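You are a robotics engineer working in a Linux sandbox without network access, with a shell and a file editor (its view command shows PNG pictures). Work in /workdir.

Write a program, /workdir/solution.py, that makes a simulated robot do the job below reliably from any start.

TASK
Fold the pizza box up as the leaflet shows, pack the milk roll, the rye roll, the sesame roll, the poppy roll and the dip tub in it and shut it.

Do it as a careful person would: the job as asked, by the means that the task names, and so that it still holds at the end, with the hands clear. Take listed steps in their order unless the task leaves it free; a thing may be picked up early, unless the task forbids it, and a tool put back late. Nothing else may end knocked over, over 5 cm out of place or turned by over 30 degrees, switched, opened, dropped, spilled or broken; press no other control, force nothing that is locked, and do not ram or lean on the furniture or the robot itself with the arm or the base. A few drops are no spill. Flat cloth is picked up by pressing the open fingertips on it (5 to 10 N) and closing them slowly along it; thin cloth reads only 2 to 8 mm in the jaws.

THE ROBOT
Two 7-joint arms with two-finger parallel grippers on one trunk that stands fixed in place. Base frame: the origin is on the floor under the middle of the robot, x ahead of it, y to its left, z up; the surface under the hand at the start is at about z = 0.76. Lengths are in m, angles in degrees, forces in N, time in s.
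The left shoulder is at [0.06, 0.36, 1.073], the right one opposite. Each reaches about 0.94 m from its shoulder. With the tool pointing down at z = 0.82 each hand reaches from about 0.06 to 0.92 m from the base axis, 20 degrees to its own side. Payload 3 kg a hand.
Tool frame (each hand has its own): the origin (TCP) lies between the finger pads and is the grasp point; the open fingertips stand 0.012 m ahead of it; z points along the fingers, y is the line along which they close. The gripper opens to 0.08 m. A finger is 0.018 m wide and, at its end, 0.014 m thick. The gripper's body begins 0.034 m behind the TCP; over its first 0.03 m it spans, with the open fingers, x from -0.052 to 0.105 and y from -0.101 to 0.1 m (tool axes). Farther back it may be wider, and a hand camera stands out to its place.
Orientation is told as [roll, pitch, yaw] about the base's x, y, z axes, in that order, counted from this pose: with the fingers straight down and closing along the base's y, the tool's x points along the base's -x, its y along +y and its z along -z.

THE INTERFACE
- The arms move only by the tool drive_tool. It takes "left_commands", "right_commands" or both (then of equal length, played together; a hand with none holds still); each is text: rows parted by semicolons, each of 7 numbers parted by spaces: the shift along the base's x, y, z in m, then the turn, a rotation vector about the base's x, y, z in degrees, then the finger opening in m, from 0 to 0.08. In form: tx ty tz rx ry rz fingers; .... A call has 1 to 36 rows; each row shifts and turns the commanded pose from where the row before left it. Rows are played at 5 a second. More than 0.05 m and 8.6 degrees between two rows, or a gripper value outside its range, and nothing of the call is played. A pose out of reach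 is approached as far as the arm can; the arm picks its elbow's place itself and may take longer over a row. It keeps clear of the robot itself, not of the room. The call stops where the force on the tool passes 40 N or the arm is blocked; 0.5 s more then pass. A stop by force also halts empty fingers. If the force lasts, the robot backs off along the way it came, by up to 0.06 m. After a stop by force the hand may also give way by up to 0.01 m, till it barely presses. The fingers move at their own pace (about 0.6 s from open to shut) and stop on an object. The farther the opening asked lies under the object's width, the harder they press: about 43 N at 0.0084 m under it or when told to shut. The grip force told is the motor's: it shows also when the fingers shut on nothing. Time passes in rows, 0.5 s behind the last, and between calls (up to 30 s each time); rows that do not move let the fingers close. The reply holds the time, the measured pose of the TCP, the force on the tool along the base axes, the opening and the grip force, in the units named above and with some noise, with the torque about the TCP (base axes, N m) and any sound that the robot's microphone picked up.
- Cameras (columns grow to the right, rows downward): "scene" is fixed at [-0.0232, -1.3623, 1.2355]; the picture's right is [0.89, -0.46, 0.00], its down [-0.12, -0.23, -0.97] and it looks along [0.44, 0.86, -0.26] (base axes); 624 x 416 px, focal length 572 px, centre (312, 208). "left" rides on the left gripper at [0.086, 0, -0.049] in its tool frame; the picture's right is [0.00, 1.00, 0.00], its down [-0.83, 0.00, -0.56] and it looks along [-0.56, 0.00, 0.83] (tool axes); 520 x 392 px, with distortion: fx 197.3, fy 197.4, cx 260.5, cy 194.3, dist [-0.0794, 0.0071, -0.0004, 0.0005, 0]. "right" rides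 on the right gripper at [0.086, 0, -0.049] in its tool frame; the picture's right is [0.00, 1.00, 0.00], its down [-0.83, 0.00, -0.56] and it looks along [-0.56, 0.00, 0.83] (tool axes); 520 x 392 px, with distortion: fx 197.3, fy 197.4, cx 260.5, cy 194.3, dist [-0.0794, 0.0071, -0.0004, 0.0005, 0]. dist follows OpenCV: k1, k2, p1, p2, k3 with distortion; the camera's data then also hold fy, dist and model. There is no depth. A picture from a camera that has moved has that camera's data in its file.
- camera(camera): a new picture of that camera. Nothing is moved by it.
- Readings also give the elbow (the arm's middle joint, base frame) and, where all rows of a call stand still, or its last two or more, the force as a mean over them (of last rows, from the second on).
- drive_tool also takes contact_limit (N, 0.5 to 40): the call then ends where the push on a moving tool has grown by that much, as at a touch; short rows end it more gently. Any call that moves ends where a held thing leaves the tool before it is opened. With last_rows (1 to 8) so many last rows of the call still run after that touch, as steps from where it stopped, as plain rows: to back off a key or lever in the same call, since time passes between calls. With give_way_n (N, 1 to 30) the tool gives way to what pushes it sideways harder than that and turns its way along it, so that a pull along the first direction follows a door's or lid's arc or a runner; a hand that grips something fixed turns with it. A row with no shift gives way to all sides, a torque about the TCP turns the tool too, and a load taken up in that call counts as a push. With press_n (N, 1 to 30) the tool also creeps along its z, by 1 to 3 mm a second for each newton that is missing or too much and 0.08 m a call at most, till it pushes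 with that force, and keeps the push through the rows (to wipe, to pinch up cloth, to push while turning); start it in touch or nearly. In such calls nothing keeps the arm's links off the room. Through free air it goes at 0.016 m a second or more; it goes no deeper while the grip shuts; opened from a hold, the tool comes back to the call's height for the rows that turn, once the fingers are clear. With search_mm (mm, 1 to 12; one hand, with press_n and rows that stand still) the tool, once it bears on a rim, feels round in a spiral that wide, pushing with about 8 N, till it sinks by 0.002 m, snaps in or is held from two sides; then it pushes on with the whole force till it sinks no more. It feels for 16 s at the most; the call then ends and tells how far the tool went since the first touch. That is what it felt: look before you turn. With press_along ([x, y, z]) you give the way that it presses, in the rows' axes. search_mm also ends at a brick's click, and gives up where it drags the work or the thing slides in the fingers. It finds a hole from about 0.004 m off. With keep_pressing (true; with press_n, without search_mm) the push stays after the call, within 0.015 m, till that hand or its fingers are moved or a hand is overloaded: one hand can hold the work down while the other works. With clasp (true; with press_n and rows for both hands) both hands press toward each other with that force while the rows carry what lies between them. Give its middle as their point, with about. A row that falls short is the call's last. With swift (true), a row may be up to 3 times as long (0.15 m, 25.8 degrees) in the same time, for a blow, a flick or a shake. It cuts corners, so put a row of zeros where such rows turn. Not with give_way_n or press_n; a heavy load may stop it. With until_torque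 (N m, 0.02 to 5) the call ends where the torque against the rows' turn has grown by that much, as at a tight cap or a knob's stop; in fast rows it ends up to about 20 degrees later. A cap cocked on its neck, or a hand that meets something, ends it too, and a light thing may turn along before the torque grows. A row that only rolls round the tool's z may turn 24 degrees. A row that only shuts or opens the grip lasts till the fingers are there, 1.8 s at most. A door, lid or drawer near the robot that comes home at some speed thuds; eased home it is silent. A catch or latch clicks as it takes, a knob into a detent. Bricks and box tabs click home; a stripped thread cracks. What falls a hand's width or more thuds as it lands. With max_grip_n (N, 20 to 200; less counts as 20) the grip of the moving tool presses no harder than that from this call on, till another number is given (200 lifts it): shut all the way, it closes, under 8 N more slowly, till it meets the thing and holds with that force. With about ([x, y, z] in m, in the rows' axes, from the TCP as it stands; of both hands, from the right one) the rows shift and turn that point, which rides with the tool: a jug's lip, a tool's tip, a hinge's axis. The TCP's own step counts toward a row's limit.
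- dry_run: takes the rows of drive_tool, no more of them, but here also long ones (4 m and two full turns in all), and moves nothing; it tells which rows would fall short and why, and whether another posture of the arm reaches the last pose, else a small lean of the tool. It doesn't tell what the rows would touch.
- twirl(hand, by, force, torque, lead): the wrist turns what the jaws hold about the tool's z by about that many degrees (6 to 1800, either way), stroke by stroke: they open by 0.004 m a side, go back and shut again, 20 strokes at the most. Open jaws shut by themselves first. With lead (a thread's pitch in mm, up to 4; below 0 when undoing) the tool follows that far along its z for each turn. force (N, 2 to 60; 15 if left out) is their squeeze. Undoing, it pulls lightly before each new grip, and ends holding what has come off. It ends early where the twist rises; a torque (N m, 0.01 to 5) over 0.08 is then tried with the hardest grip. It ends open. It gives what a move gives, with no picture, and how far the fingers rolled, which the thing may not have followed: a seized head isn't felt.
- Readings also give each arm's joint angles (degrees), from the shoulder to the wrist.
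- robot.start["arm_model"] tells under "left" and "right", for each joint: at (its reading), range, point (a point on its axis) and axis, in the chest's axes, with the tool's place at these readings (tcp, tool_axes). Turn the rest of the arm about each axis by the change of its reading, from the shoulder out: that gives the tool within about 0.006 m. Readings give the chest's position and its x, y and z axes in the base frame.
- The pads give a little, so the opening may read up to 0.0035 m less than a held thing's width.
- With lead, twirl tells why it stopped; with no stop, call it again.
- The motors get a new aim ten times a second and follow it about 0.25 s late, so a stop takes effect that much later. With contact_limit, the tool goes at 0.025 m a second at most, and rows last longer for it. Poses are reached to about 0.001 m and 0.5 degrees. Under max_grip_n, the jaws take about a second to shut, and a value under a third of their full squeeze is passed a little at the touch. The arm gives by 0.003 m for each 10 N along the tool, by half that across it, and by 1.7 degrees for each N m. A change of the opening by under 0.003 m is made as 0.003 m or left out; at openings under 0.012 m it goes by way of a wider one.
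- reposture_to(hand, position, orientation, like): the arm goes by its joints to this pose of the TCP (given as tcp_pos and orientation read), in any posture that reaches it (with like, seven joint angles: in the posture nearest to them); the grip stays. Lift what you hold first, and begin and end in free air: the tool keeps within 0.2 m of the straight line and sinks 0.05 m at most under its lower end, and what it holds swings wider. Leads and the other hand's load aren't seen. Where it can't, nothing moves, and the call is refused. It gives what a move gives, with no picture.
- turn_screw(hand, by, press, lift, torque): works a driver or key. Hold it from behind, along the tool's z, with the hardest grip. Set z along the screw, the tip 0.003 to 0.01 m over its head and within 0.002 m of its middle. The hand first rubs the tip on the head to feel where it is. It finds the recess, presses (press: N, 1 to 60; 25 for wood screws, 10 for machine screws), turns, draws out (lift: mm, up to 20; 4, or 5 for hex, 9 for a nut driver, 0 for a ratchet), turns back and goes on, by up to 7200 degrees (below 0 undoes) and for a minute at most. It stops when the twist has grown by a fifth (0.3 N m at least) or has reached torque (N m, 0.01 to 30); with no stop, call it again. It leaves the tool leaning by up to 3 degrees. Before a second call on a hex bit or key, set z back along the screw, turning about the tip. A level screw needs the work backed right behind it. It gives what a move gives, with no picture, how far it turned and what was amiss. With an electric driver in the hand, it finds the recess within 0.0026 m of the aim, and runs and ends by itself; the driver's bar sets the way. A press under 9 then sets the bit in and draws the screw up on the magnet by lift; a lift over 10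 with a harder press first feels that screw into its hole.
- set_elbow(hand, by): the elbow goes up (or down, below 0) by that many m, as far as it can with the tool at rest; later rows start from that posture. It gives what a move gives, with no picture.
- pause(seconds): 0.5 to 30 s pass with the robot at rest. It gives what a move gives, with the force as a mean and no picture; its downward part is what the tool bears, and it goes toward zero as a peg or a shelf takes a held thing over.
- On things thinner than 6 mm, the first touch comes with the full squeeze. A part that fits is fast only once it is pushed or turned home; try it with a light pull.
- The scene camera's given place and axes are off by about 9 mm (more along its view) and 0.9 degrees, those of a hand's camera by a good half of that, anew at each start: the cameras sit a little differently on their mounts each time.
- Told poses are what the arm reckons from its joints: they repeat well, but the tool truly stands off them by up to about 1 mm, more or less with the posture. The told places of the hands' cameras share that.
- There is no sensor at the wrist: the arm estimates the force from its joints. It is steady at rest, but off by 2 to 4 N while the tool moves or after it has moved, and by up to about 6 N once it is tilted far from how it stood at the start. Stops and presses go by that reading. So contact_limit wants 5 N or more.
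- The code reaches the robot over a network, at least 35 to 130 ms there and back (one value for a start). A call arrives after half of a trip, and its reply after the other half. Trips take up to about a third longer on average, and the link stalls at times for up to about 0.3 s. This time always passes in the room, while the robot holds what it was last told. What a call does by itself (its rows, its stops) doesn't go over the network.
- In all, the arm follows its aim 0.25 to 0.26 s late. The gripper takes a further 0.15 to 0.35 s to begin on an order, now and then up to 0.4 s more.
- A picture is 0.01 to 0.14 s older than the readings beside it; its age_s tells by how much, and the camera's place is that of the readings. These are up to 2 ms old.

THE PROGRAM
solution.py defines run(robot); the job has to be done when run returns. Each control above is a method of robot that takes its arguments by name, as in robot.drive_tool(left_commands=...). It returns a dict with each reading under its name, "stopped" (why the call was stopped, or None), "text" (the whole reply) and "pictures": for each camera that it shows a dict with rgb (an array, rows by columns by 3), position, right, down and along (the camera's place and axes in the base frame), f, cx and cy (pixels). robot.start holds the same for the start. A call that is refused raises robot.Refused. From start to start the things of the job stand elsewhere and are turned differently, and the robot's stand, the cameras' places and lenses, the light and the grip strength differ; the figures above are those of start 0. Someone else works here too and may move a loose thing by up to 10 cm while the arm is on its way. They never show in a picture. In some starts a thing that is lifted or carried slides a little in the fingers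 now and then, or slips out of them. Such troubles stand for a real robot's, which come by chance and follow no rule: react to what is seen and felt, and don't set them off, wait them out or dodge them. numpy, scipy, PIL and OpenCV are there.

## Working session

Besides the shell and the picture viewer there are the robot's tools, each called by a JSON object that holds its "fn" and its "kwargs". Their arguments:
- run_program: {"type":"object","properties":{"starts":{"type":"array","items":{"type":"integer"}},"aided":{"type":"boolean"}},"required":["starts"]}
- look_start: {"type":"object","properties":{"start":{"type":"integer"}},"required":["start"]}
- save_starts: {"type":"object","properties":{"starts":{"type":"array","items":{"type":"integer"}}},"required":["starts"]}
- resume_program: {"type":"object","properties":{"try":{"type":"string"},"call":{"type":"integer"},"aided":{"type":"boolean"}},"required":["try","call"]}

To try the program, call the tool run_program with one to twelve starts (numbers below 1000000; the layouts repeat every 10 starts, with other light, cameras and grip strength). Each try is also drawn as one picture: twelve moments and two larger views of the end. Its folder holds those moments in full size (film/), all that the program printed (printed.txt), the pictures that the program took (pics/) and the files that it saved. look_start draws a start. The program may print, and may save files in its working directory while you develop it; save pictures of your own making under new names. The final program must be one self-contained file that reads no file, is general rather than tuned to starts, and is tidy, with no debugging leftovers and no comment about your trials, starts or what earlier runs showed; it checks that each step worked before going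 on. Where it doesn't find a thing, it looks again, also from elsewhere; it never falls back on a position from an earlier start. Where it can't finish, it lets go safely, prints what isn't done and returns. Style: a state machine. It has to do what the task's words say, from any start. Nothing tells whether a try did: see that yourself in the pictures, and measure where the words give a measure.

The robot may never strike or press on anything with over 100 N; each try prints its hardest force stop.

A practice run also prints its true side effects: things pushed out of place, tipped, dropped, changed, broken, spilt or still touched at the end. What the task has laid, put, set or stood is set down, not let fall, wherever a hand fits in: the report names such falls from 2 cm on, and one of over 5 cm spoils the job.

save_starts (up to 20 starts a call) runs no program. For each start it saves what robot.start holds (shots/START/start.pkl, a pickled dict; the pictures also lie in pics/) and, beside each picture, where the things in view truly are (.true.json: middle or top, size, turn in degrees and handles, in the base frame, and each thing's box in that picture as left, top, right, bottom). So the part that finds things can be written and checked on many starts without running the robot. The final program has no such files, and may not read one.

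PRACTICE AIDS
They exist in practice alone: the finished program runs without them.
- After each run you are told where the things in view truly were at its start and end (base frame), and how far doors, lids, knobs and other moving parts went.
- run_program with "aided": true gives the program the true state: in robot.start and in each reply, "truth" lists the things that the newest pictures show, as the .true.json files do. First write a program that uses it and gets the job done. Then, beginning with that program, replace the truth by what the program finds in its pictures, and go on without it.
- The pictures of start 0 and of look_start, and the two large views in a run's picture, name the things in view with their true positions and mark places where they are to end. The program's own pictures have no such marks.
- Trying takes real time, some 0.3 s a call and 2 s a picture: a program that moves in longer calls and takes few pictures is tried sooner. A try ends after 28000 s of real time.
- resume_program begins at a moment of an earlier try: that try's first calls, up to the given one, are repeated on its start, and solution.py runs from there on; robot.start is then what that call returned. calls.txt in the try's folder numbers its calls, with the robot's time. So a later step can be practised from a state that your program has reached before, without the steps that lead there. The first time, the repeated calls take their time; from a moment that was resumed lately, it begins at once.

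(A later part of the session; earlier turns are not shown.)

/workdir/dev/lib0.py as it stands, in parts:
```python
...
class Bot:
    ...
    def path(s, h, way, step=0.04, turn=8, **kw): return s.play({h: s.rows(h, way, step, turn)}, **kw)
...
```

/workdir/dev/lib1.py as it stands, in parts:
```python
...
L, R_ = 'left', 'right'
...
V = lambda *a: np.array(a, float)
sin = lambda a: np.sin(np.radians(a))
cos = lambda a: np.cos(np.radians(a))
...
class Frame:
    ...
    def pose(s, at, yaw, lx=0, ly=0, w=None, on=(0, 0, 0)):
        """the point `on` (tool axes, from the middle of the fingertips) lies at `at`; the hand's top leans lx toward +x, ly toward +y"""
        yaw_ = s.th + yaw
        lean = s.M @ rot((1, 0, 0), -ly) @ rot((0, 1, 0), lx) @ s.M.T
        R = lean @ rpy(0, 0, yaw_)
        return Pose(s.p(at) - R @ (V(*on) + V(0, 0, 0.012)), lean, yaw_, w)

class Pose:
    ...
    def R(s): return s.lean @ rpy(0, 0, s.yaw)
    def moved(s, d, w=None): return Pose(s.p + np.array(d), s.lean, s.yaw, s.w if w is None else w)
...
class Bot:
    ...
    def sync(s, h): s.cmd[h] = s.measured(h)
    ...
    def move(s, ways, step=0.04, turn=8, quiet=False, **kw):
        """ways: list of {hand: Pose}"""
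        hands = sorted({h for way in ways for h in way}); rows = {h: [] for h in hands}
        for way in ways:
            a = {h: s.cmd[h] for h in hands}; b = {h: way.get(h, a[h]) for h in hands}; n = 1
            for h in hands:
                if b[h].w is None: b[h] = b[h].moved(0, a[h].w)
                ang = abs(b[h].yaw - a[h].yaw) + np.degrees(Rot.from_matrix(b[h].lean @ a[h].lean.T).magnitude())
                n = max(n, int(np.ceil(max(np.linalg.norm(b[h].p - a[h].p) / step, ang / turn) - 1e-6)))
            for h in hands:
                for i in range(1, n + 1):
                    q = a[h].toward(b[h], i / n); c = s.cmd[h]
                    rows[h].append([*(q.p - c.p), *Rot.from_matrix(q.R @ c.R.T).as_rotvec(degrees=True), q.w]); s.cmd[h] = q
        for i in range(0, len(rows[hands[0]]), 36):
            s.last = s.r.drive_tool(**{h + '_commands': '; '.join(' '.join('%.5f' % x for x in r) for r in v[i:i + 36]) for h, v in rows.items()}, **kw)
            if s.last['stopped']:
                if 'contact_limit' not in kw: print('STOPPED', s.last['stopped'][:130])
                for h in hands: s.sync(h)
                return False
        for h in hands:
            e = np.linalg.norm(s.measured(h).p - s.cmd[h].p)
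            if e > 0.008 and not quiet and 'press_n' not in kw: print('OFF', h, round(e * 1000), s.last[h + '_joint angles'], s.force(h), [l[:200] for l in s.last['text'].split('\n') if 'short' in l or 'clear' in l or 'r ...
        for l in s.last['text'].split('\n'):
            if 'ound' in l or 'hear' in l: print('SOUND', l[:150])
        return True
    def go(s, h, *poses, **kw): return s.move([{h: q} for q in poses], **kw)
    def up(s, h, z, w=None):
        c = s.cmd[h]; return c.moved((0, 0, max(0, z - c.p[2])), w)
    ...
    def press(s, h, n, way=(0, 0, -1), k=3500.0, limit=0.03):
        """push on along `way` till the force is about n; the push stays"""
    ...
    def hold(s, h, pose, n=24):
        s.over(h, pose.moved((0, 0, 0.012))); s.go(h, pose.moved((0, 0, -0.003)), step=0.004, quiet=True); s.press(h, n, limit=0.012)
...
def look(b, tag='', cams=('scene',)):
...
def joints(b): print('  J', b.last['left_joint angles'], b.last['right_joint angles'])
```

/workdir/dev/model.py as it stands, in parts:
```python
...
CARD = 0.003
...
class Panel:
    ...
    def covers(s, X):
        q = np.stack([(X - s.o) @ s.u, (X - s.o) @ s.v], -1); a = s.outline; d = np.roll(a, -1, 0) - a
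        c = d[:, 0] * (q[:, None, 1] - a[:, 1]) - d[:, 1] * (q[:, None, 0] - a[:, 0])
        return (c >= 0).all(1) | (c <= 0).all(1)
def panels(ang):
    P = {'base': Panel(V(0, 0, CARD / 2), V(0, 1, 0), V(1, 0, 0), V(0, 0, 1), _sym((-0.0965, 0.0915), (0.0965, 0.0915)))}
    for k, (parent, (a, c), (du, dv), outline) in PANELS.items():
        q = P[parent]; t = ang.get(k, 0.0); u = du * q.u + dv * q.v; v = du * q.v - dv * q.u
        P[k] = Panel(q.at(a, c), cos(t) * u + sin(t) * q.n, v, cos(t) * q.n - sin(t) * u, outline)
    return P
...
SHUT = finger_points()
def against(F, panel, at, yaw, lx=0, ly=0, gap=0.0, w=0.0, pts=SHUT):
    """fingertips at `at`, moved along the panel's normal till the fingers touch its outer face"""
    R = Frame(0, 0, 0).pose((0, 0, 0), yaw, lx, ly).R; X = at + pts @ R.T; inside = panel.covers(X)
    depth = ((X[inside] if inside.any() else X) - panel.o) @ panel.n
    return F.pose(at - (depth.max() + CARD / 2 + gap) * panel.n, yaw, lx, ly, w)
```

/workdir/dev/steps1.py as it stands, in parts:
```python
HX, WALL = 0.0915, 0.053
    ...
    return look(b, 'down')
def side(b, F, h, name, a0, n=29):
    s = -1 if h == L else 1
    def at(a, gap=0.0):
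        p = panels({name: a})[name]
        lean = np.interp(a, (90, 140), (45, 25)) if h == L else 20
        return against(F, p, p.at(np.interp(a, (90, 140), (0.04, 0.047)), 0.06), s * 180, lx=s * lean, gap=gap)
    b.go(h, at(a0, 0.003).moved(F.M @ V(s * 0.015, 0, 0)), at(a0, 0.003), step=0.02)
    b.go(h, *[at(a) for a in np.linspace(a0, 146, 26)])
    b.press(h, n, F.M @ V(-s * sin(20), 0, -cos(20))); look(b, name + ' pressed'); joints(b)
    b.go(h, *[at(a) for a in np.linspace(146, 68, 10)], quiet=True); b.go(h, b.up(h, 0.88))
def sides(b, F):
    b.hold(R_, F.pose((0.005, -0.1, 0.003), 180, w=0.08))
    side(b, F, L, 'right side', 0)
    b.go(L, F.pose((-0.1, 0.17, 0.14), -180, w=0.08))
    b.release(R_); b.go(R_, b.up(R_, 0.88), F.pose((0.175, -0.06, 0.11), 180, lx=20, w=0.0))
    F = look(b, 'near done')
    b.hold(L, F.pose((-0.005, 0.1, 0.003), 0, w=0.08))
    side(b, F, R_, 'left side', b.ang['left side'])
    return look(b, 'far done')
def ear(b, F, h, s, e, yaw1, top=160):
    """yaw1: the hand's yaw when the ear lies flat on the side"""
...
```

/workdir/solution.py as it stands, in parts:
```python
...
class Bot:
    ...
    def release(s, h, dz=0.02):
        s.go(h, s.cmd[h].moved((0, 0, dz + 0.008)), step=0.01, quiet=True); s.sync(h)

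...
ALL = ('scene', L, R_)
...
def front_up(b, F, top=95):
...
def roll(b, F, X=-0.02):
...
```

```bash
cd /workdir; python - <<'E'
import re
s=open('dev/steps1.py').read()
old=s[s.index("def side(b"):s.index("def sides(b")]
new='''def side(b, F, h, name, a0, n=29):
    s = -1 if h == L else 1
    def at(a, gap=0.0):
        p = panels({name: a})[name]
        lean = np.interp(a, (90, 140), (45, 25)) if h == L else 20
        r = np.interp(a, (90, 140), (0.04, 0.047)) if h == L else np.interp(a, (20, 70, 90, 140), (0.048, 0.041, 0.04, 0.047))
        return against(F, p, p.at(r, 0.06), s * 180, lx=s * lean, gap=gap)
    b.go(h, at(a0).moved(F.M @ V(s * 0.015, 0, 0.02))); b.go(h, at(a0).moved(F.M @ V(s * 0.015, 0, 0)), step=0.01)
    b.go(h, *[at(a) for a in np.linspace(a0, 146, 26)])
    b.press(h, n, F.M @ V(-s * sin(20), 0, -cos(20))); look(b, name + ' pressed'); joints(b)
    b.go(h, *[at(a) for a in np.linspace(146, 68, 10)], quiet=True); b.go(h, b.up(h, 0.88))
'''
s=s.replace(old,new); open('dev/steps1.py','w').write(s)
E
cat > dev/r2.py <<'E'

def run(robot):
    b = Bot(robot)
    F = look(b, 'near done')
    b.hold(L, F.pose((-0.005, 0.1, 0.003), 0, w=0.08))
    side(b, F, R_, 'left side', b.ang['left side'])
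    F = look(b, 'far done')
    ear(b, F, R_, 1, -1, 90); ear(b, F, R_, -1, -1, 90)
E
cat > mk.sh <<'E'
#!/bin/bash
cd /workdir; cat dev/lib1.py dev/model.py dev/steps*.py dev/${1:-r2}.py > solution.py; python -c "import solution"
E
chmod +x mk.sh; ./mk.sh; python - <<'E'
import sys; sys.path.insert(0,'/workdir')
from solution import *
F=Frame(0,0,0,0)
for a in (20,24,30,40,50,60,70,80,90,120,146):
    p = panels({'left side': a})['left side']
    r=np.interp(a, (20, 70, 90, 140), (0.048, 0.041, 0.04, 0.047))
    q=against(F,p,p.at(r,0.06),180,lx=20); tip=q.p+q.R@V(0,0,.012); X=tip+SHUT@q.R.T
    print(a, np.round(tip,4), 'low',X[:,2].min().round(4),'edge',np.round(p.at(.053),4))
E
```

```text
20 [ 0.1442 -0.06   -0.003 ] low -0.0061 edge [0.1413 0.     0.0196]
24 [ 0.1431 -0.06    0.0022] low -0.0009 edge [0.1399 0.     0.0231]
30 [ 0.1414 -0.06    0.0083] low 0.0052 edge [0.1374 0.     0.028 ]
40 [ 0.1369 -0.06    0.0178] low 0.0147 edge [0.1321 0.     0.0356]
50 [ 0.131  -0.06    0.0255] low 0.0225 edge [0.1256 0.     0.0421]
60 [ 0.1238 -0.06    0.0318] low 0.0287 edge [0.118  0.     0.0474]
70 [ 0.1158 -0.06    0.0363] low 0.0332 edge [0.1096 0.     0.0513]
80 [ 0.1087 -0.06    0.0396] low 0.0365 edge [0.1007 0.     0.0537]
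90 [ 0.1015 -0.06    0.0415] low 0.0384 edge [0.0915 0.     0.0545]
120 [ 0.0757 -0.06    0.0434] low 0.0403 edge [0.065  0.     0.0474]
146 [ 0.054  -0.06    0.0299] low 0.0268 edge [0.0476 0.     0.0311]
```

```bash
cd /workdir; python - <<'E'
s=open('dev/model.py').read()
old=s[s.index("def against("):]
new='''def against(F, panel, at, yaw, lx=0, ly=0, gap=0.0, w=0.0, pts=SHUT, way=None):
    """fingertips at `at`, moved along `way` (the panel's outward normal) till the fingers just touch its outer face"""
    way = -panel.n if way is None else np.array(way, float)
    R = Frame(0, 0, 0).pose((0, 0, 0), yaw, lx, ly).R; X = at + pts @ R.T
    t = ((X - panel.o) @ panel.n + CARD / 2) / -(way @ panel.n); inside = panel.covers(X + t[:, None] * way)
    return F.pose(at + ((t[inside] if inside.any() else t).max() + gap) * way, yaw, lx, ly, w)
'''
s=s.replace(old,new); open('dev/model.py','w').write(s)
s=open('dev/steps1.py').read()
old=s[s.index("        r = np.interp(a, (90, 140), (0.04, 0.047)) if h"):s.index("    b.go(h, at(a0).moved(F.M @ V(s * 0.015, 0, 0.02)))")]
new='''        if h == R_ and a < 90: return against(F, p, p.at(WALL, 0.06) - V(0, 0, 0.013), 180, lx=lean, gap=gap, way=(1, 0, 0))
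        return against(F, p, p.at(np.interp(a, (90, 140), (0.04, 0.047)), 0.06), s * 180, lx=s * lean, gap=gap)
'''
s=s.replace(old,new); open('dev/steps1.py','w').write(s)
E
./mk.sh; python - <<'E'
import sys; sys.path.insert(0,'/workdir')
from solution import *
F=Frame(0,0,0,0)
for a in (20,24,30,40,50,60,70,80,89):
    p = panels({'left side': a})['left side']
    q=against(F, p, p.at(WALL, 0.06) - V(0, 0, 0.013), 180, lx=20, way=(1, 0, 0)); tip=q.p+q.R@V(0,0,.012); X=tip+SHUT@q.R.T
    print(a, np.round(tip,4), 'low',X[:,2].min().round(4),'edge',np.round(p.at(.053),4))
E
```

```text
20 [ 0.1453 -0.06    0.0066] low 0.0035 edge [0.1413 0.     0.0196]
24 [ 0.1444 -0.06    0.0101] low 0.007 edge [0.1399 0.     0.0231]
30 [ 0.1437 -0.06    0.015 ] low 0.0119 edge [0.1374 0.     0.028 ]
40 [ 0.1385 -0.06    0.0226] low 0.0195 edge [0.1321 0.     0.0356]
50 [ 0.132  -0.06    0.0291] low 0.026 edge [0.1256 0.     0.0421]
60 [ 0.1246 -0.06    0.0344] low 0.0313 edge [0.118  0.     0.0474]
70 [ 0.1164 -0.06    0.0383] low 0.0352 edge [0.1096 0.     0.0513]
80 [ 0.1089 -0.06    0.0407] low 0.0376 edge [0.1007 0.     0.0537]
89 [ 0.1022 -0.06    0.0415] low 0.0384 edge [0.0924 0.     0.0545]
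```

{"fn": "resume_program", "kwargs": {"try": "026_start7", "call": 39, "aided": true}}

```text
start 7: the program ran to its end; ended at 123 s after 35 calls; force stops 0; side effects: roll box is still touched; roll box front is still touched; roll box roll is still touched; picture: runs/027_start7/film.png
truly, at the start (base frame, m): pizza box middle [0.586, -0.151, 0.761], turned -171.0 degrees; milk roll middle [0.487, 0.222, 0.782], turned -90.0 degrees; pizza box inside top [0.586, -0.153, 0.763], turned -171.0 degrees; rye roll middle [0.487, 0.138, 0.781], turned -65.0 degrees; sesame roll middle [0.573, 0.222, 0.781], turned -40.0 degrees; poppy roll middle [0.573, 0.138, 0.781], turned -15.0 degrees; dip tub middle [0.667, 0.129, 0.773], turned -85.0 degrees; pizza box right side middle [0.47, -0.171, 0.761], turned to 0.0 degrees (shut 90.0, open 0.0); pizza box right back ear middle [0.49, -0.291, 0.761], turned to 0.0 degrees (shut 90.0, open 0.0); pizza box back wall middle [0.606, -0.273, 0.761], turned to -0.0 degrees (shut 90.0, open 0.0); bread board middle [0.53, 0.18, 0.764], turned -90.0 degrees; pizza box right front ear middle [0.45, -0.05, 0.761], turned to -0.0 degrees (shut 90.0, open 0.0); pizza box front wall middle [0.566, -0.03, 0.761], turned to -0.0 degrees (shut 90.0, open 0.0); pizza box left side middle [0.703, -0.132, 0.761], turned to 0.0 degrees (shut 90.0, open 0.0); pizza box wall top middle [0.561, 0.0, 0.761], turned to -0.0 degrees (shut 90.0, open 0.0); pizza box left back ear middle [0.723, -0.253, 0.761], turned to 0.0 degrees (shut 90.0, open 0.0)
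truly, at the end (base frame, m): pizza box middle [0.465, -0.158, 0.761], turned 179.0 degrees; milk roll middle [0.487, 0.222, 0.782], turned -90.0 degrees; pizza box inside top [0.465, -0.159, 0.763], turned 179.0 degrees; rye roll middle [0.487, 0.138, 0.781], turned -65.0 degrees; sesame roll middle [0.573, 0.222, 0.781], turned -40.0 degrees; poppy roll middle [0.573, 0.138, 0.781], turned -15.0 degrees; dip tub middle [0.667, 0.129, 0.773], turned -85.0 degrees; pizza box front wall middle [0.467, -0.034, 0.761], turned to -0.0 degrees (shut 90.0, open 0.0); pizza box wall top middle [0.467, -0.005, 0.761], turned to 0.2 degrees (shut 90.0, open 0.0); pizza box inner wall middle [0.467, 0.025, 0.762], turned to -0.0 degrees (shut 90.0, open 0.0); pizza box right back ear middle [0.399, -0.25, 0.79], turned to 89.0 degrees (shut 90.0, open 0.0); pizza box right front ear middle [0.36, -0.037, 0.787], turned to -25.7 degrees (shut 90.0, open 0.0); pizza box left front ear middle [0.575, -0.041, 0.787], turned to -31.7 degrees (shut 90.0, open 0.0); pizza box right side middle [0.371, -0.156, 0.788], turned to 85.1 degrees (shut 90.0, open 0.0); pizza box left side middle [0.558, -0.159, 0.788], turned to 86.1 degrees (shut 90.0, open 0.0); pizza box back wall middle [0.463, -0.281, 0.762], turned to 0.9 degrees (shut 90.0, open 0.0)
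truly, parts that move: pizza box right side turns from 90 (shut) to 0 (open) degrees: 0 at the start, 0 to 155.1 on the way, 85.1 at the end; pizza box right back ear turns from 90 (shut) to 0 (open) degrees: 0 at the start, -59.2 to 162.5 on the way, 89 at the end; pizza box back wall turns from 90 (shut) to 0 (open) degrees: -0 at the start, -0 to 22.6 on the way, 0.9 at the end; pizza box right front ear turns from 90 (shut) to 0 (open) degrees: -0 at the start, -52.7 to -0 on the way, -25.7 at the end; pizza box front wall turns from 90 (shut) to 0 (open) degrees: -0 at the start, -0.1 to 0.2 on the way, -0 at the end; pizza box left side turns from 90 (shut) to 0 (open) degrees: 0 at the start, -0.1 to 156.4 on the way, 86.1 at the end; pizza box wall top turns from 90 (shut) to 0 (open) degrees: -0 at the start, -0 to 0.2 on the way, 0.2 at the end; pizza box left back ear turns from 90 (shut) to 0 (open) degrees: 0 at the start, -54.9 to 161.1 on the way, 86.6 at the end
near done t65 (0.4644, -0.1548, -0.1) tilt 0 rfe=-26 ls=24 rs=88 FL [-1 -2  1] FR [-2 -1 -1]
left side pressed t89 (0.4636, -0.1566, -0.9) tilt 0 lbe=-55 ls=156 lfe=-63 bw=2 rfe=-26 rs=88 FL [-3  2 20] FR [-2 -3 30]
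  J [40.0, 34.1, 5.7, 119.8, -7.5, 26.3, 50.5] [-0.9, 27.6, 16.6, 126.2, -4.1, 46.7, -161.2]
far done t92 (0.4636, -0.1566, -0.9) tilt 0 rfe=-26 lbe=-28 ls=90 lfe=-32 rs=88 bw=2 FL [-3  2 20] FR [ 0  1 -2]
ear over t101 (0.4618, -0.1578, -1.9) tilt 0 lbe=161 ls=88 rfe=-26 lfe=-32 rs=88 FL [-3  1 19] FR [-1  0 -2]
ear rel t106 (0.4618, -0.1578, -1.9) tilt 0 lbe=87 rfe=-26 lfe=-32 ls=86 rs=88 FL [-2  1 19] FR [ 0  0 -1]
ear over t118 (0.4652, -0.1576, -0.9) tilt 0 rbe=162 rs=86 rfe=-26 lfe=-32 ls=86 FL [-1  0 19] FR [ 1 -1 -2]
ear rel t122 (0.4652, -0.1576, -0.9) tilt 0 rbe=89 rfe=-26 lfe=-32 rs=85 ls=86 FL [ 0  0 18] FR [ 0  0 -1]
```

```bash
cd /workdir; tail -3 runs/027_start7/calls.txt
cat > dev/r2.py <<'E'

def run(robot):
    b = Bot(robot)
    F = look(b, 'start', ALL)
    b.go(R_, b.up(R_, 0.88), F.pose((0, -0.2, 0.12), 180, w=0.08))
    b.release(L); b.go(L, b.up(L, 0.88), F.pose((-0.05, 0.17, 0.12), -90, w=0.0))
    F = look(b, 'back ears')
    b.hold(R_, F.pose((0, -0.112, 0.003), 180, w=0.08))
    ear(b, F, L, 1, 1, -90); ear(b, F, L, -1, 1, -90)
    F = look(b, 'front ears', ALL)
    b.go(L, b.up(L, 0.92))
    F = front_up(b, F)
    F = roll(b, F)
E
./mk.sh
```

```text
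72 122.4 s drive_tool
73 122.5 s camera
74 122.6 s camera
```

{"fn": "resume_program", "kwargs": {"try": "027_start7", "call": 74, "aided": true}}

```text
start 7: the program ran to its end; ended at 218 s after 101 calls; force stops 0; side effects: roll box is still touched; roll box lid is still touched; picture: runs/028_start7/film.png
truly, at the start (base frame, m): pizza box middle [0.586, -0.151, 0.761], turned -171.0 degrees; milk roll middle [0.487, 0.222, 0.782], turned -90.0 degrees; pizza box inside top [0.586, -0.153, 0.763], turned -171.0 degrees; rye roll middle [0.487, 0.138, 0.781], turned -65.0 degrees; sesame roll middle [0.573, 0.222, 0.781], turned -40.0 degrees; poppy roll middle [0.573, 0.138, 0.781], turned -15.0 degrees; dip tub middle [0.667, 0.129, 0.773], turned -85.0 degrees; pizza box right side middle [0.47, -0.171, 0.761], turned to 0.0 degrees (shut 90.0, open 0.0); pizza box right back ear middle [0.49, -0.291, 0.761], turned to 0.0 degrees (shut 90.0, open 0.0); pizza box back wall middle [0.606, -0.273, 0.761], turned to -0.0 degrees (shut 90.0, open 0.0); bread board middle [0.53, 0.18, 0.764], turned -90.0 degrees; pizza box right front ear middle [0.45, -0.05, 0.761], turned to -0.0 degrees (shut 90.0, open 0.0); pizza box front wall middle [0.566, -0.03, 0.761], turned to -0.0 degrees (shut 90.0, open 0.0); pizza box left side middle [0.703, -0.132, 0.761], turned to 0.0 degrees (shut 90.0, open 0.0); pizza box wall top middle [0.561, 0.0, 0.761], turned to -0.0 degrees (shut 90.0, open 0.0); pizza box left back ear middle [0.723, -0.253, 0.761], turned to 0.0 degrees (shut 90.0, open 0.0)
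truly, at the end (base frame, m): pizza box middle [0.464, -0.156, 0.761], turned 180.0 degrees; milk roll middle [0.487, 0.222, 0.782], turned -90.0 degrees; pizza box inside top [0.464, -0.158, 0.763], turned 180.0 degrees; rye roll middle [0.487, 0.138, 0.781], turned -65.0 degrees; sesame roll middle [0.573, 0.222, 0.781], turned -40.0 degrees; poppy roll middle [0.573, 0.138, 0.781], turned -15.0 degrees; dip tub middle [0.667, 0.129, 0.773], turned -85.0 degrees; pizza box back wall middle [0.463, -0.279, 0.761], turned to -0.0 degrees (shut 90.0, open 0.0); pizza box left back ear middle [0.528, -0.251, 0.79], turned to 86.5 degrees (shut 90.0, open 0.0); pizza box right back ear middle [0.4, -0.249, 0.789], turned to 88.9 degrees (shut 90.0, open 0.0); pizza box lid middle [0.463, -0.397, 0.761], turned to 0.0 degrees (shut 90.0, open 0.0); pizza box left side middle [0.558, -0.156, 0.788], turned to 85.1 degrees (shut 90.0, open 0.0); pizza box right side middle [0.371, -0.155, 0.788], turned to 87.7 degrees (shut 90.0, open 0.0); pizza box left lid wing middle [0.571, -0.401, 0.762], turned to 1.2 degrees (shut 90.0, open 0.0); pizza box right lid wing middle [0.355, -0.4, 0.761], turned to 0.0 degrees (shut 90.0, open 0.0); pizza box left front ear middle [0.529, -0.061, 0.79], turned to 86.5 degrees (shut 90.0, open 0.0)
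truly, parts that move: pizza box right side turns from 90 (shut) to 0 (open) degrees: 0 at the start, 0 to 88.3 on the way, 87.7 at the end; pizza box right back ear turns from 90 (shut) to 0 (open) degrees: 0 at the start, -28.4 to 162.5 on the way, 88.9 at the end; pizza box back wall turns from 90 (shut) to 0 (open) degrees: -0 at the start, -0 to 1.6 on the way, -0 at the end; pizza box right front ear turns from 90 (shut) to 0 (open) degrees: -0 at the start, -25.8 to -0 on the way, -19 at the end; pizza box front wall turns from 90 (shut) to 0 (open) degrees: -0 at the start, -0.1 to -0 on the way, -0 at the end; pizza box left side turns from 90 (shut) to 0 (open) degrees: 0 at the start, 0 to 156.4 on the way, 85.1 at the end; pizza box wall top turns from 90 (shut) to 0 (open) degrees: -0 at the start, -0 to 0.2 on the way, 0.2 at the end; pizza box left back ear turns from 90 (shut) to 0 (open) degrees: 0 at the start, -54.9 to 161.1 on the way, 86.5 at the end
t rel t188 (0.4636, -0.1556, -0.2) tilt 0 lbe=86 rbe=89 ls=85 rs=88 lfe=87 FL [ 0  0 -1] FR [-3 -2 21]
OFF left 95 [40.0, 23.1, -6.0, 134.1, 6.2, 23.1, -184.8] [0.8 1.  2.2] []
OFF left 96 [47.8, 12.2, -6.3, 120.4, 1.8, 47.6, -173.1] [0.  0.6 0.3] []
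up t194 (0.4636, -0.1556, -0.2) tilt 0 lbe=86 rbe=89 ls=85 rs=88 lfe=87 FL [0 1 0] FR [-2 -1 21]
OFF left 95 [48.3, 14.4, -5.4, 117.8, 1.9, 47.9, -171.7] [-1.3  0.7  1. ] []
f15 t195 (0.4636, -0.1556, -0.2) tilt 0 lbe=86 rbe=89 ls=85 rs=88 lfe=87 FL [-1  1  1] FR [-2  0 21]
OFF left 95 [48.8, 17.8, -4.5, 115.4, 2.0, 47.0, -170.4] [-0.2  0.5  1.9] []
f30 t197 (0.4636, -0.1556, -0.2) tilt 0 lbe=86 rbe=89 ls=85 rs=88 lfe=87 FL [0 0 2] FR [-3 -1 21]
OFF left 96 [48.7, 20.6, -3.9, 114.8, 2.1, 44.6, -169.9] [-0.7  0.5  1.9] []
f45 t199 (0.4636, -0.1556, -0.2) tilt 0 lbe=86 rbe=89 lfe=87 ls=85 rs=88 FL [-1  0  2] FR [-3  0 22]
OFF left 96 [48.6, 23.2, -3.4, 114.3, 2.0, 42.5, -169.6] [-1.5 -0.3  1.1] []
f60 t201 (0.4636, -0.1556, -0.2) tilt 0 lbe=86 rbe=89 lfe=87 ls=85 rs=88 FL [-2  0  1] FR [-2 -1 21]
OFF left 96 [48.8, 24.0, -3.1, 113.1, 1.9, 42.9, -168.9] [-0.7  0.6  0.9] []
f60 tight t203 (0.4636, -0.1556, -0.2) tilt 0 lbe=86 rbe=89 lfe=87 ls=85 rs=88 FL [-1  1  1] FR [-2 -1 20]
OFF left 96 [48.4, 24.9, -3.0, 113.8, 1.9, 41.3, -169.2] [-0.2 -0.9  2.3] []
f70 w0.0359 t205 (0.4636, -0.1556, -0.2) tilt 0 lbe=86 rbe=89 lfe=87 ls=85 rs=88 FL [ 0 -1  2] FR [-3 -1 21]
OFF left 95 [47.9, 25.2, -2.9, 114.8, 1.9, 39.9, -169.6] [-0.9 -0.7  1.8] []
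f80 w0.0241 t207 (0.4636, -0.1556, -0.2) tilt 0 lbe=86 rbe=89 lfe=87 ls=85 rs=88 FL [-1 -1  2] FR [-3 -1 21]
OFF left 96 [47.5, 25.1, -2.7, 115.3, 2.1, 39.8, -170.0] [ 0.2 -1.   1.2] []
f86 w0.0148 t209 (0.4636, -0.1557, -0.2) tilt 0 lbe=86 rbe=89 lfe=86 ls=85 FL [ 0 -1  1] FR [-2 -1 21]
OFF left 95 [47.4, 25.0, -2.7, 115.8, 2.1, 39.3, -170.2] [-0.2 -0.1  0.5] []
f90 w0.0100 t212 (0.4636, -0.1557, -0.2) tilt 0 lbe=86 rbe=89 lfe=86 ls=85 FL [0 0 0] FR [-2 -1 20]
OFF left 96 [47.4, 25.0, -2.7, 115.8, 2.0, 39.4, -170.2] [-0.6 -0.5  0. ] []
shut w0.0000 t214 (0.4636, -0.1557, -0.2) tilt 0 lbe=86 rbe=89 lfe=86 ls=85 FL [-1  0  0] FR [-2 -1 21]
OFF left 96 [47.4, 24.9, -2.7, 115.9, 2.0, 39.3, -170.1] [-0.4 -0.4  0.1] []
open t216 (0.4636, -0.1557, -0.2) tilt 0 lbe=86 rbe=89 lfe=86 ls=85 FL [0 0 0] FR [-2 -1 21]
OFF left 96 [48.4, 13.1, -3.9, 111.6, 1.3, 55.4, -169.6] [-0.4 -0.9  0. ] []
away t218 (0.4636, -0.1556, -0.2) tilt 0 lbe=86 rbe=89 ls=85 rs=88 lfe=86 FL [ 0 -1  0] FR [-2 -1 20]
```

```bash
cd /workdir; head -14 runs/028_start7/printed.txt | cut -c1-330; grep -n camera runs/028_start7/calls.txt | sed -n '10,30p' | tr '\n' ';'
```

```text
start t123 (0.4650, -0.1576, -0.9) tilt 0 rbe=89 rfe=-26 lfe=-32 rs=85 ls=86 lbe=87 FL [-1  0 19] FR [ 0 -1 -2]
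back ears t132 (0.4640, -0.1563, -0.8) tilt 0 rfe=-26 lbe=87 rbe=89 FL [ 0 -1  0] FR [-1  2  0]
ear over t147 (0.4632, -0.1558, 0.0) tilt 0 lfe=162 ls=86 lbe=86 rbe=89 rs=85 rfe=-26 FL [-2  1  1] FR [-5 -1 22]
ear rel t152 (0.4632, -0.1558, 0.0) tilt 0 lbe=86 rbe=89 lfe=87 ls=85 rs=85 FL [0 1 0] FR [-4 -1 21]
OFF left 96 [46.3, 15.9, 6.8, 129.6, -3.6, 34.4, 36.9] [ 0.8 -0.5  0.1] ['left hand out of reach, approached as far as the arm can: row 18 (row 18: the arm would meet the other arm; short by 0.011 m and 8.0 degrees)']
OFF left 96 [32.7, 23.0, 19.4, 119.9, -11.5, 38.9, -54.6] [0.4 0.3 1.2] []
ear over t163 (0.4634, -0.1558, -0.1) tilt 0 lbe=86 rbe=89 rs=85 rfe=-26 lfe=87 ls=85 FL [0 0 1] FR [-4 -1 21]
OFF left 95 [37.4, 19.3, 12.4, 124.6, -7.1, 36.4, -16.8] [ 0.5 -2.   0.1] []
OFF left 96 [36.0, 10.2, 14.2, 122.6, -3.6, 47.3, -19.3] [-1.4 -1.   0.2] []
ear rel t167 (0.4634, -0.1558, -0.1) tilt 0 lbe=86 rbe=89 ls=85 rs=85 rfe=-26 lfe=87 FL [-1 -1  0] FR [-3 -2 21]
front ears t167 (0.4634, -0.1558, -0.1) tilt 0 lbe=86 rbe=89 ls=85 rs=85 rfe=-26 lfe=87 FL [-1 -1  0] FR [-3 -2 21]
OFF left 95 [35.6, 6.8, 14.6, 120.6, -2.3, 52.6, -20.2] [ 0.2 -0.9  0.8] []
OFF left 95 [35.8, 17.3, 15.6, 143.1, -107.5, 39.3, -63.6] [-0.8 -0.3  1.4] []
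OFF left 95 [33.6, 18.9, 13.7, 139.5, -109.3, 36.7, -66.1] [-2.8 -1.   2.6] []
61:61 101.2 s camera;62:62 101.3 s camera;65:65 105.6 s camera;66:66 105.7 s camera;69:69 118.1 s camera;70:70 118.2 s camera;73:73 122.5 s camera;74:74 122.6 s camera;75:75 122.7 s camera;76:76 122.8 s camera;77:77 122.9 s camera;81:81 132.3 s camera;87:87 147.2 s camera;88:88 147.3 s camera;91:91 152.3 s camera;92:92 152.4 s camera;95:95 162.9 s camera;96:96 163.0 s camera;99:99 167.1 s camera;100:100 167.2 s camera;101:101 167.3 s camera;
```

```bash
cd /workdir; python - <<'E'
s=open('dev/lib1.py').read()
s=s.replace('''                for h in hands: s.sync(h)
                return False
        for h in hands:''','''                for h in hands: s.sync(h)
                return False
            if 'out of reach' in s.last['text']: raise RuntimeError([l[:300] for l in s.last['text'].split('\\n') if 'out of reach' in l])
        for h in hands:''')
open('dev/lib1.py','w').write(s)
s=open('dev/r2.py').read()
s=s.replace("F.pose((0, -0.2, 0.12), 180, w=0.08)","F.pose((0, -0.2, 0.12), 90, w=0.08)").replace("F.pose((0, -0.112, 0.003), 180, w=0.08)","F.pose((0, -0.16, 0.003), 90, w=0.08)")
open('dev/r2.py','w').write(s)
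E
./mk.sh
```

```text
(no output)
```

{"fn": "resume_program", "kwargs": {"try": "027_start7", "call": 74, "aided": true}}

```text
start 7: the program ran to its end; ended at 217 s after 102 calls; force stops 0; side effects: roll box lid is still touched; picture: runs/029_start7/film.png
truly, at the start (base frame, m): pizza box middle [0.586, -0.151, 0.761], turned -171.0 degrees; milk roll middle [0.487, 0.222, 0.782], turned -90.0 degrees; pizza box inside top [0.586, -0.153, 0.763], turned -171.0 degrees; rye roll middle [0.487, 0.138, 0.781], turned -65.0 degrees; sesame roll middle [0.573, 0.222, 0.781], turned -40.0 degrees; poppy roll middle [0.573, 0.138, 0.781], turned -15.0 degrees; dip tub middle [0.667, 0.129, 0.773], turned -85.0 degrees; pizza box right side middle [0.47, -0.171, 0.761], turned to 0.0 degrees (shut 90.0, open 0.0); pizza box right back ear middle [0.49, -0.291, 0.761], turned to 0.0 degrees (shut 90.0, open 0.0); pizza box back wall middle [0.606, -0.273, 0.761], turned to -0.0 degrees (shut 90.0, open 0.0); bread board middle [0.53, 0.18, 0.764], turned -90.0 degrees; pizza box right front ear middle [0.45, -0.05, 0.761], turned to -0.0 degrees (shut 90.0, open 0.0); pizza box front wall middle [0.566, -0.03, 0.761], turned to -0.0 degrees (shut 90.0, open 0.0); pizza box left side middle [0.703, -0.132, 0.761], turned to 0.0 degrees (shut 90.0, open 0.0); pizza box wall top middle [0.561, 0.0, 0.761], turned to -0.0 degrees (shut 90.0, open 0.0); pizza box left back ear middle [0.723, -0.253, 0.761], turned to 0.0 degrees (shut 90.0, open 0.0)
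truly, at the end (base frame, m): pizza box middle [0.466, -0.158, 0.762], turned 179.0 degrees; milk roll middle [0.487, 0.222, 0.782], turned -90.0 degrees; pizza box inside top [0.466, -0.16, 0.763], turned 179.0 degrees; rye roll middle [0.487, 0.138, 0.781], turned -65.0 degrees; poppy roll middle [0.573, 0.138, 0.781], turned -15.0 degrees; dip tub middle [0.667, 0.129, 0.773], turned -85.0 degrees; pizza box back wall middle [0.465, -0.281, 0.761], turned to -0.1 degrees (shut 90.0, open 0.0); pizza box lid middle [0.464, -0.399, 0.761], turned to 0.1 degrees (shut 90.0, open 0.0); pizza box left back ear middle [0.53, -0.254, 0.791], turned to 86.0 degrees (shut 90.0, open 0.0); pizza box right back ear middle [0.4, -0.251, 0.791], turned to 88.4 degrees (shut 90.0, open 0.0); pizza box right front ear middle [0.402, -0.062, 0.791], turned to 86.5 degrees (shut 90.0, open 0.0); pizza box left lid wing middle [0.571, -0.404, 0.762], turned to 1.2 degrees (shut 90.0, open 0.0); pizza box right lid wing middle [0.356, -0.402, 0.761], turned to 0.0 degrees (shut 90.0, open 0.0); pizza box wall top middle [0.468, -0.012, 0.789], turned to -0.9 degrees (shut 90.0, open 0.0); pizza box inner wall middle [0.468, 0.014, 0.803], turned to -0.6 degrees (shut 90.0, open 0.0); pizza box front wall middle [0.467, -0.038, 0.775], turned to 29.1 degrees (shut 90.0, open 0.0)
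truly, parts that move: pizza box right side turns from 90 (shut) to 0 (open) degrees: 0 at the start, 0 to 85.1 on the way, 83.3 at the end; pizza box right back ear turns from 90 (shut) to 0 (open) degrees: 0 at the start, 0 to 89 on the way, 88.4 at the end; pizza box back wall turns from 90 (shut) to 0 (open) degrees: -0 at the start, -0.1 to 14.6 on the way, -0.1 at the end; pizza box right front ear turns from 90 (shut) to 0 (open) degrees: -0 at the start, -25.7 to 163.1 on the way, 86.5 at the end; pizza box front wall turns from 90 (shut) to 0 (open) degrees: -0 at the start, -0 to 83.3 on the way, 29.1 at the end; pizza box left side turns from 90 (shut) to 0 (open) degrees: 0 at the start, 0 to 86.1 on the way, 84.3 at the end; pizza box wall top turns from 90 (shut) to 0 (open) degrees: -0 at the start, -0.9 to 0.2 on the way, -0.9 at the end; pizza box left back ear turns from 90 (shut) to 0 (open) degrees: 0 at the start, 0 to 86.6 on the way, 86 at the end
4, -0.1558, 0.1) tilt 0 lfe=87 lbe=86 rbe=89 ls=84 rs=85 FL [ 0 -1 -1] FR [-4  0 21]
ear over t162 (0.4644, -0.1556, -0.2) tilt 0 rfe=163 rs=84 lbe=86 rbe=89 lfe=87 ls=84 FL [0 0 1] FR [-3  1 23]
ear rel t166 (0.4644, -0.1556, -0.2) tilt 0 rfe=86 lbe=86 rbe=89 rs=83 lfe=87 ls=84 FL [-1  0  0] FR [-3  0 22]
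front ears t166 (0.4644, -0.1556, -0.2) tilt 0 rfe=86 lbe=86 rbe=89 rs=83 FL [-1  0  0] FR [-3  0 22]
  J [42.2, 31.2, 10.7, 138.1, -116.5, 43.5, -17.7] [-7.9, 18.6, 9.9, 152.3, -19.7, 9.9, -68.3]
front 30 t177 (0.4644, -0.1567, -0.2) tilt 7 bw=7 lbe=86 rbe=89 rfe=86 ls=84 FL [-1 -1 -1] FR [-2  0 22]
front 60 t179 (0.4647, -0.1610, -0.2) tilt 18 bw=13 lid=5 lbe=86 rbe=89 rfe=86 fw=2 FL [-2  2 -2] FR [-2  0 22]
front 80 t181 (0.4657, -0.1627, -0.2) tilt 15 bw=15 rfe=86 lbe=86 rbe=88 fw=53 FL [-1  5  2] FR [ 1 -9 20]
front 95 t183 (0.4659, -0.1626, -0.3) tilt 14 rfe=88 bw=14 lbe=86 rbe=88 fw=83 rs=83 FL [-1  3  1] FR [ 1 -8 20]
front rel t187 (0.4663, -0.1587, -0.9) tilt 2 bw=2 lbe=86 rbe=88 rfe=87 ls=84 FL [0 0 0] FR [ 0 -6 20]
up t192 (0.4660, -0.1587, -0.8) tilt 0 lbe=86 rbe=88 rfe=86 fw=29 lfe=87 FL [0 2 1] FR [ 0 -5 20]
f15 t193 (0.4660, -0.1587, -0.8) tilt 0 rfe=86 lbe=86 rbe=88 fw=29 lfe=87 FL [-1  2  2] FR [ 0 -5 21]
f30 t195 (0.4661, -0.1585, -0.7) tilt 0 rfe=86 fw=29 lbe=86 rbe=88 lfe=87 rs=83 FL [0 1 2] FR [ 1 -5 20]
f45 t197 (0.4661, -0.1585, -0.7) tilt 0 rfe=86 fw=29 lbe=86 rbe=88 lfe=87 rs=83 FL [1 0 3] FR [ 0 -5 20]
f60 t200 (0.4662, -0.1582, -0.8) tilt 0 rfe=86 fw=29 lfe=87 lbe=86 rbe=88 rs=83 ls=84 FL [-1  0  2] FR [ 0 -5 20]
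f60 tight t202 (0.4662, -0.1582, -0.8) tilt 0 rfe=86 fw=29 lfe=87 lbe=86 rbe=88 rs=83 ls=84 FL [-1  1  1] FR [ 0 -5 21]
f70 w0.0352 t203 (0.4662, -0.1582, -0.8) tilt 0 rfe=86 fw=29 lfe=87 lbe=86 rbe=88 rs=83 ls=84 FL [-1 -1  2] FR [ 0 -4 20]
f80 w0.0241 t205 (0.4662, -0.1582, -0.8) tilt 0 fw=29 rfe=86 lfe=87 lbe=86 rbe=88 rs=83 ls=84 FL [ 0 -1  2] FR [ 0 -4 20]
f86 w0.0148 t208 (0.4661, -0.1583, -0.8) tilt 0 fw=29 rfe=86 lfe=87 lbe=86 rbe=88 rs=83 FL [ 0 -2  1] FR [ 0 -4 20]
f90 w0.0107 t210 (0.4661, -0.1583, -0.8) tilt 0 fw=29 rfe=86 lfe=87 lbe=86 rbe=88 rs=83 FL [ 0 -1  1] FR [ 0 -4 20]
shut w0.0000 t212 (0.4661, -0.1583, -0.8) tilt 0 fw=29 rfe=86 lfe=87 lbe=86 rbe=88 rs=83 FL [ 0 -1  2] FR [ 0 -4 20]
open t215 (0.4661, -0.1583, -0.8) tilt 0 fw=21 rfe=86 lfe=87 lbe=86 rbe=88 rs=83 FL [-1 -1  2] FR [ 0 -4 20]
away t216 (0.4661, -0.1583, -0.8) tilt 0 lbe=86 rbe=88 rfe=86 fw=29 lfe=87 rs=83 FL [-1 -1  0] FR [ 0 -4 20]
```

```bash
cd /workdir; grep -n camera runs/029_start7/calls.txt | sed -n '17,30p' | tr '\n' ';'
cat > dev/r2.py <<'E'

def run(robot):
    b = Bot(robot)
    F = look(b, 'start', ALL)
    b.go(L, b.up(L, 0.92), F.pose((-0.12, 0.17, 0.15), -180, w=0.0))
    b.release(R_); b.go(R_, b.up(R_, 0.87))
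    b.hold(R_, F.pose((0, -0.1, 0.003), 180, w=0.08))
    F = look(b, 'held', ALL)
    F = front_up(b, F)
    F = roll(b, F)
E
./mk.sh
```

```text
74:74 122.6 s camera;75:75 122.7 s camera;76:76 122.8 s camera;77:77 122.9 s camera;81:81 130.2 s camera;88:88 145.6 s camera;89:89 145.7 s camera;92:92 150.0 s camera;93:93 150.1 s camera;96:96 161.8 s camera;97:97 161.9 s camera;100:100 165.9 s camera;101:101 166.0 s camera;102:102 166.1 s camera;
```

{"fn": "resume_program", "kwargs": {"try": "029_start7", "call": 102, "aided": true}}

```text
start 7: the program ran to its end; ended at 221 s after 84 calls; force stops 7, the hardest at 40 N; side effects: roll box back is still touched; roll box lid is still touched; picture: runs/030_start7/film.png
truly, at the start (base frame, m): pizza box middle [0.586, -0.151, 0.761], turned -171.0 degrees; milk roll middle [0.487, 0.222, 0.782], turned -90.0 degrees; pizza box inside top [0.586, -0.153, 0.763], turned -171.0 degrees; rye roll middle [0.487, 0.138, 0.781], turned -65.0 degrees; sesame roll middle [0.573, 0.222, 0.781], turned -40.0 degrees; poppy roll middle [0.573, 0.138, 0.781], turned -15.0 degrees; dip tub middle [0.667, 0.129, 0.773], turned -85.0 degrees; pizza box right side middle [0.47, -0.171, 0.761], turned to 0.0 degrees (shut 90.0, open 0.0); pizza box right back ear middle [0.49, -0.291, 0.761], turned to 0.0 degrees (shut 90.0, open 0.0); pizza box back wall middle [0.606, -0.273, 0.761], turned to -0.0 degrees (shut 90.0, open 0.0); bread board middle [0.53, 0.18, 0.764], turned -90.0 degrees; pizza box right front ear middle [0.45, -0.05, 0.761], turned to -0.0 degrees (shut 90.0, open 0.0); pizza box front wall middle [0.566, -0.03, 0.761], turned to -0.0 degrees (shut 90.0, open 0.0); pizza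 box left side middle [0.703, -0.132, 0.761], turned to 0.0 degrees (shut 90.0, open 0.0); pizza box wall top middle [0.561, 0.0, 0.761], turned to -0.0 degrees (shut 90.0, open 0.0); pizza box left back ear middle [0.723, -0.253, 0.761], turned to 0.0 degrees (shut 90.0, open 0.0)
truly, at the end (base frame, m): pizza box middle [0.471, -0.164, 0.762], turned 179.0 degrees; milk roll middle [0.487, 0.222, 0.782], turned -90.0 degrees; pizza box inside top [0.471, -0.166, 0.763], turned 179.0 degrees; rye roll middle [0.487, 0.138, 0.781], turned -65.0 degrees; poppy roll middle [0.573, 0.138, 0.781], turned -15.0 degrees; dip tub middle [0.667, 0.129, 0.773], turned -85.0 degrees; pizza box back wall middle [0.468, -0.288, 0.762], turned to 0.6 degrees (shut 90.0, open 0.0); pizza box right back ear middle [0.403, -0.257, 0.791], turned to 88.7 degrees (shut 90.0, open 0.0); pizza box left back ear middle [0.534, -0.261, 0.791], turned to 86.2 degrees (shut 90.0, open 0.0); pizza box inner wall middle [0.475, 0.004, 0.809], turned to -0.5 degrees (shut 90.0, open 0.0); pizza box right front ear middle [0.407, -0.068, 0.792], turned to 86.3 degrees (shut 90.0, open 0.0); pizza box wall top middle [0.474, -0.021, 0.793], turned to -0.7 degrees (shut 90.0, open 0.0); pizza box right side middle [0.376, -0.162, 0.788], turned to 82.9 degrees (shut 90.0, open 0.0); pizza box left side middle [0.565, -0.167, 0.788], turned to 83.4 degrees (shut 90.0, open 0.0); pizza box lid middle [0.465, -0.406, 0.762], turned to -0.7 degrees (shut 90.0, open 0.0); pizza box front wall middle [0.474, -0.046, 0.777], turned to 34.0 degrees (shut 90.0, open 0.0)
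truly, parts that move: pizza box right side turns from 90 (shut) to 0 (open) degrees: 0 at the start, 0 to 85.1 on the way, 82.9 at the end; pizza box right back ear turns from 90 (shut) to 0 (open) degrees: 0 at the start, 0 to 89 on the way, 88.7 at the end; pizza box back wall turns from 90 (shut) to 0 (open) degrees: -0 at the start, -0.1 to 1.7 on the way, 0.6 at the end; pizza box right front ear turns from 90 (shut) to 0 (open) degrees: -0 at the start, -25.7 to 163.1 on the way, 86.3 at the end; pizza box front wall turns from 90 (shut) to 0 (open) degrees: -0 at the start, -0 to 92.5 on the way, 34 at the end; pizza box left side turns from 90 (shut) to 0 (open) degrees: 0 at the start, 0 to 86.1 on the way, 83.4 at the end; pizza box wall top turns from 90 (shut) to 0 (open) degrees: -0 at the start, -0.7 to 13.8 on the way, -0.7 at the end; pizza box left back ear turns from 90 (shut) to 0 (open) degrees: 0 at the start, 0 to 86.6 on the way, 86.2 at the end
 1] FR [-1 -1 21]
up t202 (0.4666, -0.1556, -0.9) tilt 0 lbe=86 rbe=89 fw=34 rfe=86 lfe=87 ls=83 rs=83 FL [-1  1  1] FR [-1 -1 21]
f15 t204 (0.4666, -0.1556, -0.9) tilt 0 lbe=86 rbe=89 rfe=86 fw=34 lfe=87 ls=83 rs=83 FL [0 1 1] FR [-1 -1 21]
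f30 t206 (0.4666, -0.1556, -0.9) tilt 0 lbe=86 rbe=89 rfe=86 fw=34 lfe=87 ls=83 rs=83 FL [0 1 2] FR [-1 -2 20]
STOPPED stopped in row 5 (left hand): the force on the tool passed its limit at 40 N (the readings are from after the stop) (hand on the o
f45 t208 (0.4668, -0.1562, -1.1) tilt 0 rfe=86 lbe=86 fw=34 rbe=89 lfe=87 rs=83 ls=83 FL [0 1 1] FR [ 0 -1  2]
STOPPED stopped in row 3 (right hand): the force on the tool passed its limit at 40 N (the readings are from after the stop) (hand on the 
f60 t209 (0.4678, -0.1590, -1.1) tilt 0 rfe=86 lbe=86 fw=35 rbe=89 lfe=87 rs=83 ls=83 FL [0 0 0] FR [0 1 1]
STOPPED stopped in row 2 (left hand): the force on the tool passed its limit at 40 N (the readings are from after the stop); the commanded
f60 tight t211 (0.4688, -0.1608, -1.1) tilt 0 rfe=86 fw=36 lbe=86 rbe=89 lfe=87 rs=83 ls=83 FL [-1  0  1] FR [-4  0  3]
STOPPED stopped in row 2 (left hand): the force on the tool passed its limit at 40 N (the readings are from after the stop) (hand on the o
f70 w0.0622 t212 (0.4694, -0.1616, -1.3) tilt 0 rfe=86 fw=36 lbe=86 rbe=89 lfe=87 rs=83 ls=83 FL [-2  2  1] FR [-2  1  0]
STOPPED stopped in row 2 (left hand): the force on the tool passed its limit at 40 N (the readings are from after the stop); the commanded
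f80 w0.0474 t213 (0.4704, -0.1626, -1.7) tilt 0 fw=36 rfe=86 lbe=86 rbe=89 lfe=87 rs=83 ls=83 FL [-2  0  1] FR [-1  1  1]
STOPPED stopped in row 2 (left hand): the force on the tool passed its limit at 40 N (the readings are from after the stop); the commanded
f86 w0.0322 t214 (0.4706, -0.1636, -1.7) tilt 0 fw=36 rfe=86 lbe=86 rbe=89 lfe=87 rs=83 ls=83 FL [-2  1  1] FR [2 0 0]
STOPPED stopped in row 2 (left hand): the force on the tool passed its limit at 40 N (the readings are from after the stop); the commanded
f90 w0.0422 t215 (0.4706, -0.1644, -1.3) tilt 0 fw=34 rfe=86 lbe=86 rbe=89 lfe=87 rs=83 ls=83 FL [-1  0  0] FR [-1  0  0]
shut w0.0000 t217 (0.4706, -0.1644, -1.3) tilt 0 fw=34 rfe=86 lbe=86 rbe=89 lfe=87 rs=83 ls=83 FL [-1  0  0] FR [-1  0  0]
open t220 (0.4706, -0.1644, -1.3) tilt 0 fw=34 rfe=86 lbe=86 rbe=89 lfe=87 rs=83 ls=83 FL [-1  0  0] FR [-1  0  0]
away t221 (0.4706, -0.1644, -1.3) tilt 0 rbe=89 lbe=86 rfe=86 rs=83 ls=83 fw=34 lfe=87 FL [-1  0  0] FR [0 0 0]
```

```bash
cd /workdir; head -12 runs/030_start7/printed.txt | cut -c1-260; grep -n camera runs/030_start7/calls.txt | sed -n '30,50p' | tr '\n' ';'; ls runs/030_start7/pics | tail -60 | grep png | tr '\n' ' '
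```

```text
start t166 (0.4644, -0.1556, -0.2) tilt 0 rfe=86 lbe=86 rbe=89 rs=83 FL [-2  0  0] FR [-3  1 22]
held t180 (0.4636, -0.1556, -0.2) tilt 0 lbe=86 rbe=89 ls=84 rs=83 rfe=86 FL [0 0 0] FR [-6 -2 24]
  J [29.3, 32.9, 22.8, 138.7, -118.3, 49.3, -21.2] [-2.6, 19.9, 12.4, 149.9, -22.0, 11.4, -149.1]
front 30 t186 (0.4668, -0.1552, -1.1) tilt 2 bw=2 lbe=86 rbe=89 iw=2 rfe=86 wt=4 fw=15 ls=84 rs=83 FL [-3 -2 -4] FR [-2  0 24]
front 60 t188 (0.4670, -0.1552, -1.1) tilt 2 bw=2 lbe=86 rbe=89 rfe=86 iw=3 wt=4 fw=52 ls=84 rs=83 FL [-1  1 -4] FR [-2  0 24]
front 80 t190 (0.4668, -0.1552, -1.1) tilt 0 lbe=86 rbe=89 rfe=88 iw=4 wt=5 fw=79 ls=84 rs=83 FL [ 1  3 -1] FR [-1  1 22]
front 95 t192 (0.4666, -0.1556, -0.9) tilt 1 lbe=86 rfe=112 rbe=89 iw=10 wt=14 fw=92 rs=83 ls=84 FL [-1  8 -1] FR [-1 -2 21]
front rel t197 (0.4667, -0.1556, -1.0) tilt 0 lbe=86 rbe=89 ls=83 rs=83 FL [-2  0  1] FR [-1 -1 21]
up t202 (0.4666, -0.1556, -0.9) tilt 0 lbe=86 rbe=89 fw=34 rfe=86 lfe=87 ls=83 rs=83 FL [-1  1  1] FR [-1 -1 21]
f15 t204 (0.4666, -0.1556, -0.9) tilt 0 lbe=86 rbe=89 rfe=86 fw=34 lfe=87 ls=83 rs=83 FL [0 1 1] FR [-1 -1 21]
f30 t206 (0.4666, -0.1556, -0.9) tilt 0 lbe=86 rbe=89 rfe=86 fw=34 lfe=87 ls=83 rs=83 FL [0 1 2] FR [-1 -2 20]
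STOPPED stopped in row 5 (left hand): the force on the tool passed its limit at 40 N (the readings are from after the stop) (hand on the o
102:102 166.1 s camera;103:103 166.2 s camera;104:104 166.3 s camera;105:105 166.4 s camera;113:113 180.3 s camera;114:114 180.4 s camera;115:115 180.5 s camera;119:119 186.5 s camera;120:120 186.6 s camera;122:122 188.5 s camera;123:123 188.6 s camera;125:125 190.5 s camera;126:126 190.6 s camera;128:128 192.5 s camera;129:129 192.6 s camera;132:132 197.0 s camera;133:133 197.1 s camera;136:136 202.2 s camera;137:137 202.3 s camera;138:138 202.4 s camera;140:140 204.1 s camera;176_scene.png 177_left.png 178_right.png 180_scene.png 181_left.png 182_right.png 184_scene.png 185_left.png 186_right.png 188_scene.png 189_left.png 190_right.png 192_scene.png 193_left.png 194_right.png 196_scene.png 197_left.png 198_right.png 200_scene.png 201_left.png 202_right.png 204_scene.png 205_left.png 206_right.png 208_scene.png 209_left.png 210_right.png 212_scene.png 213_left.png 214_right.png 
```

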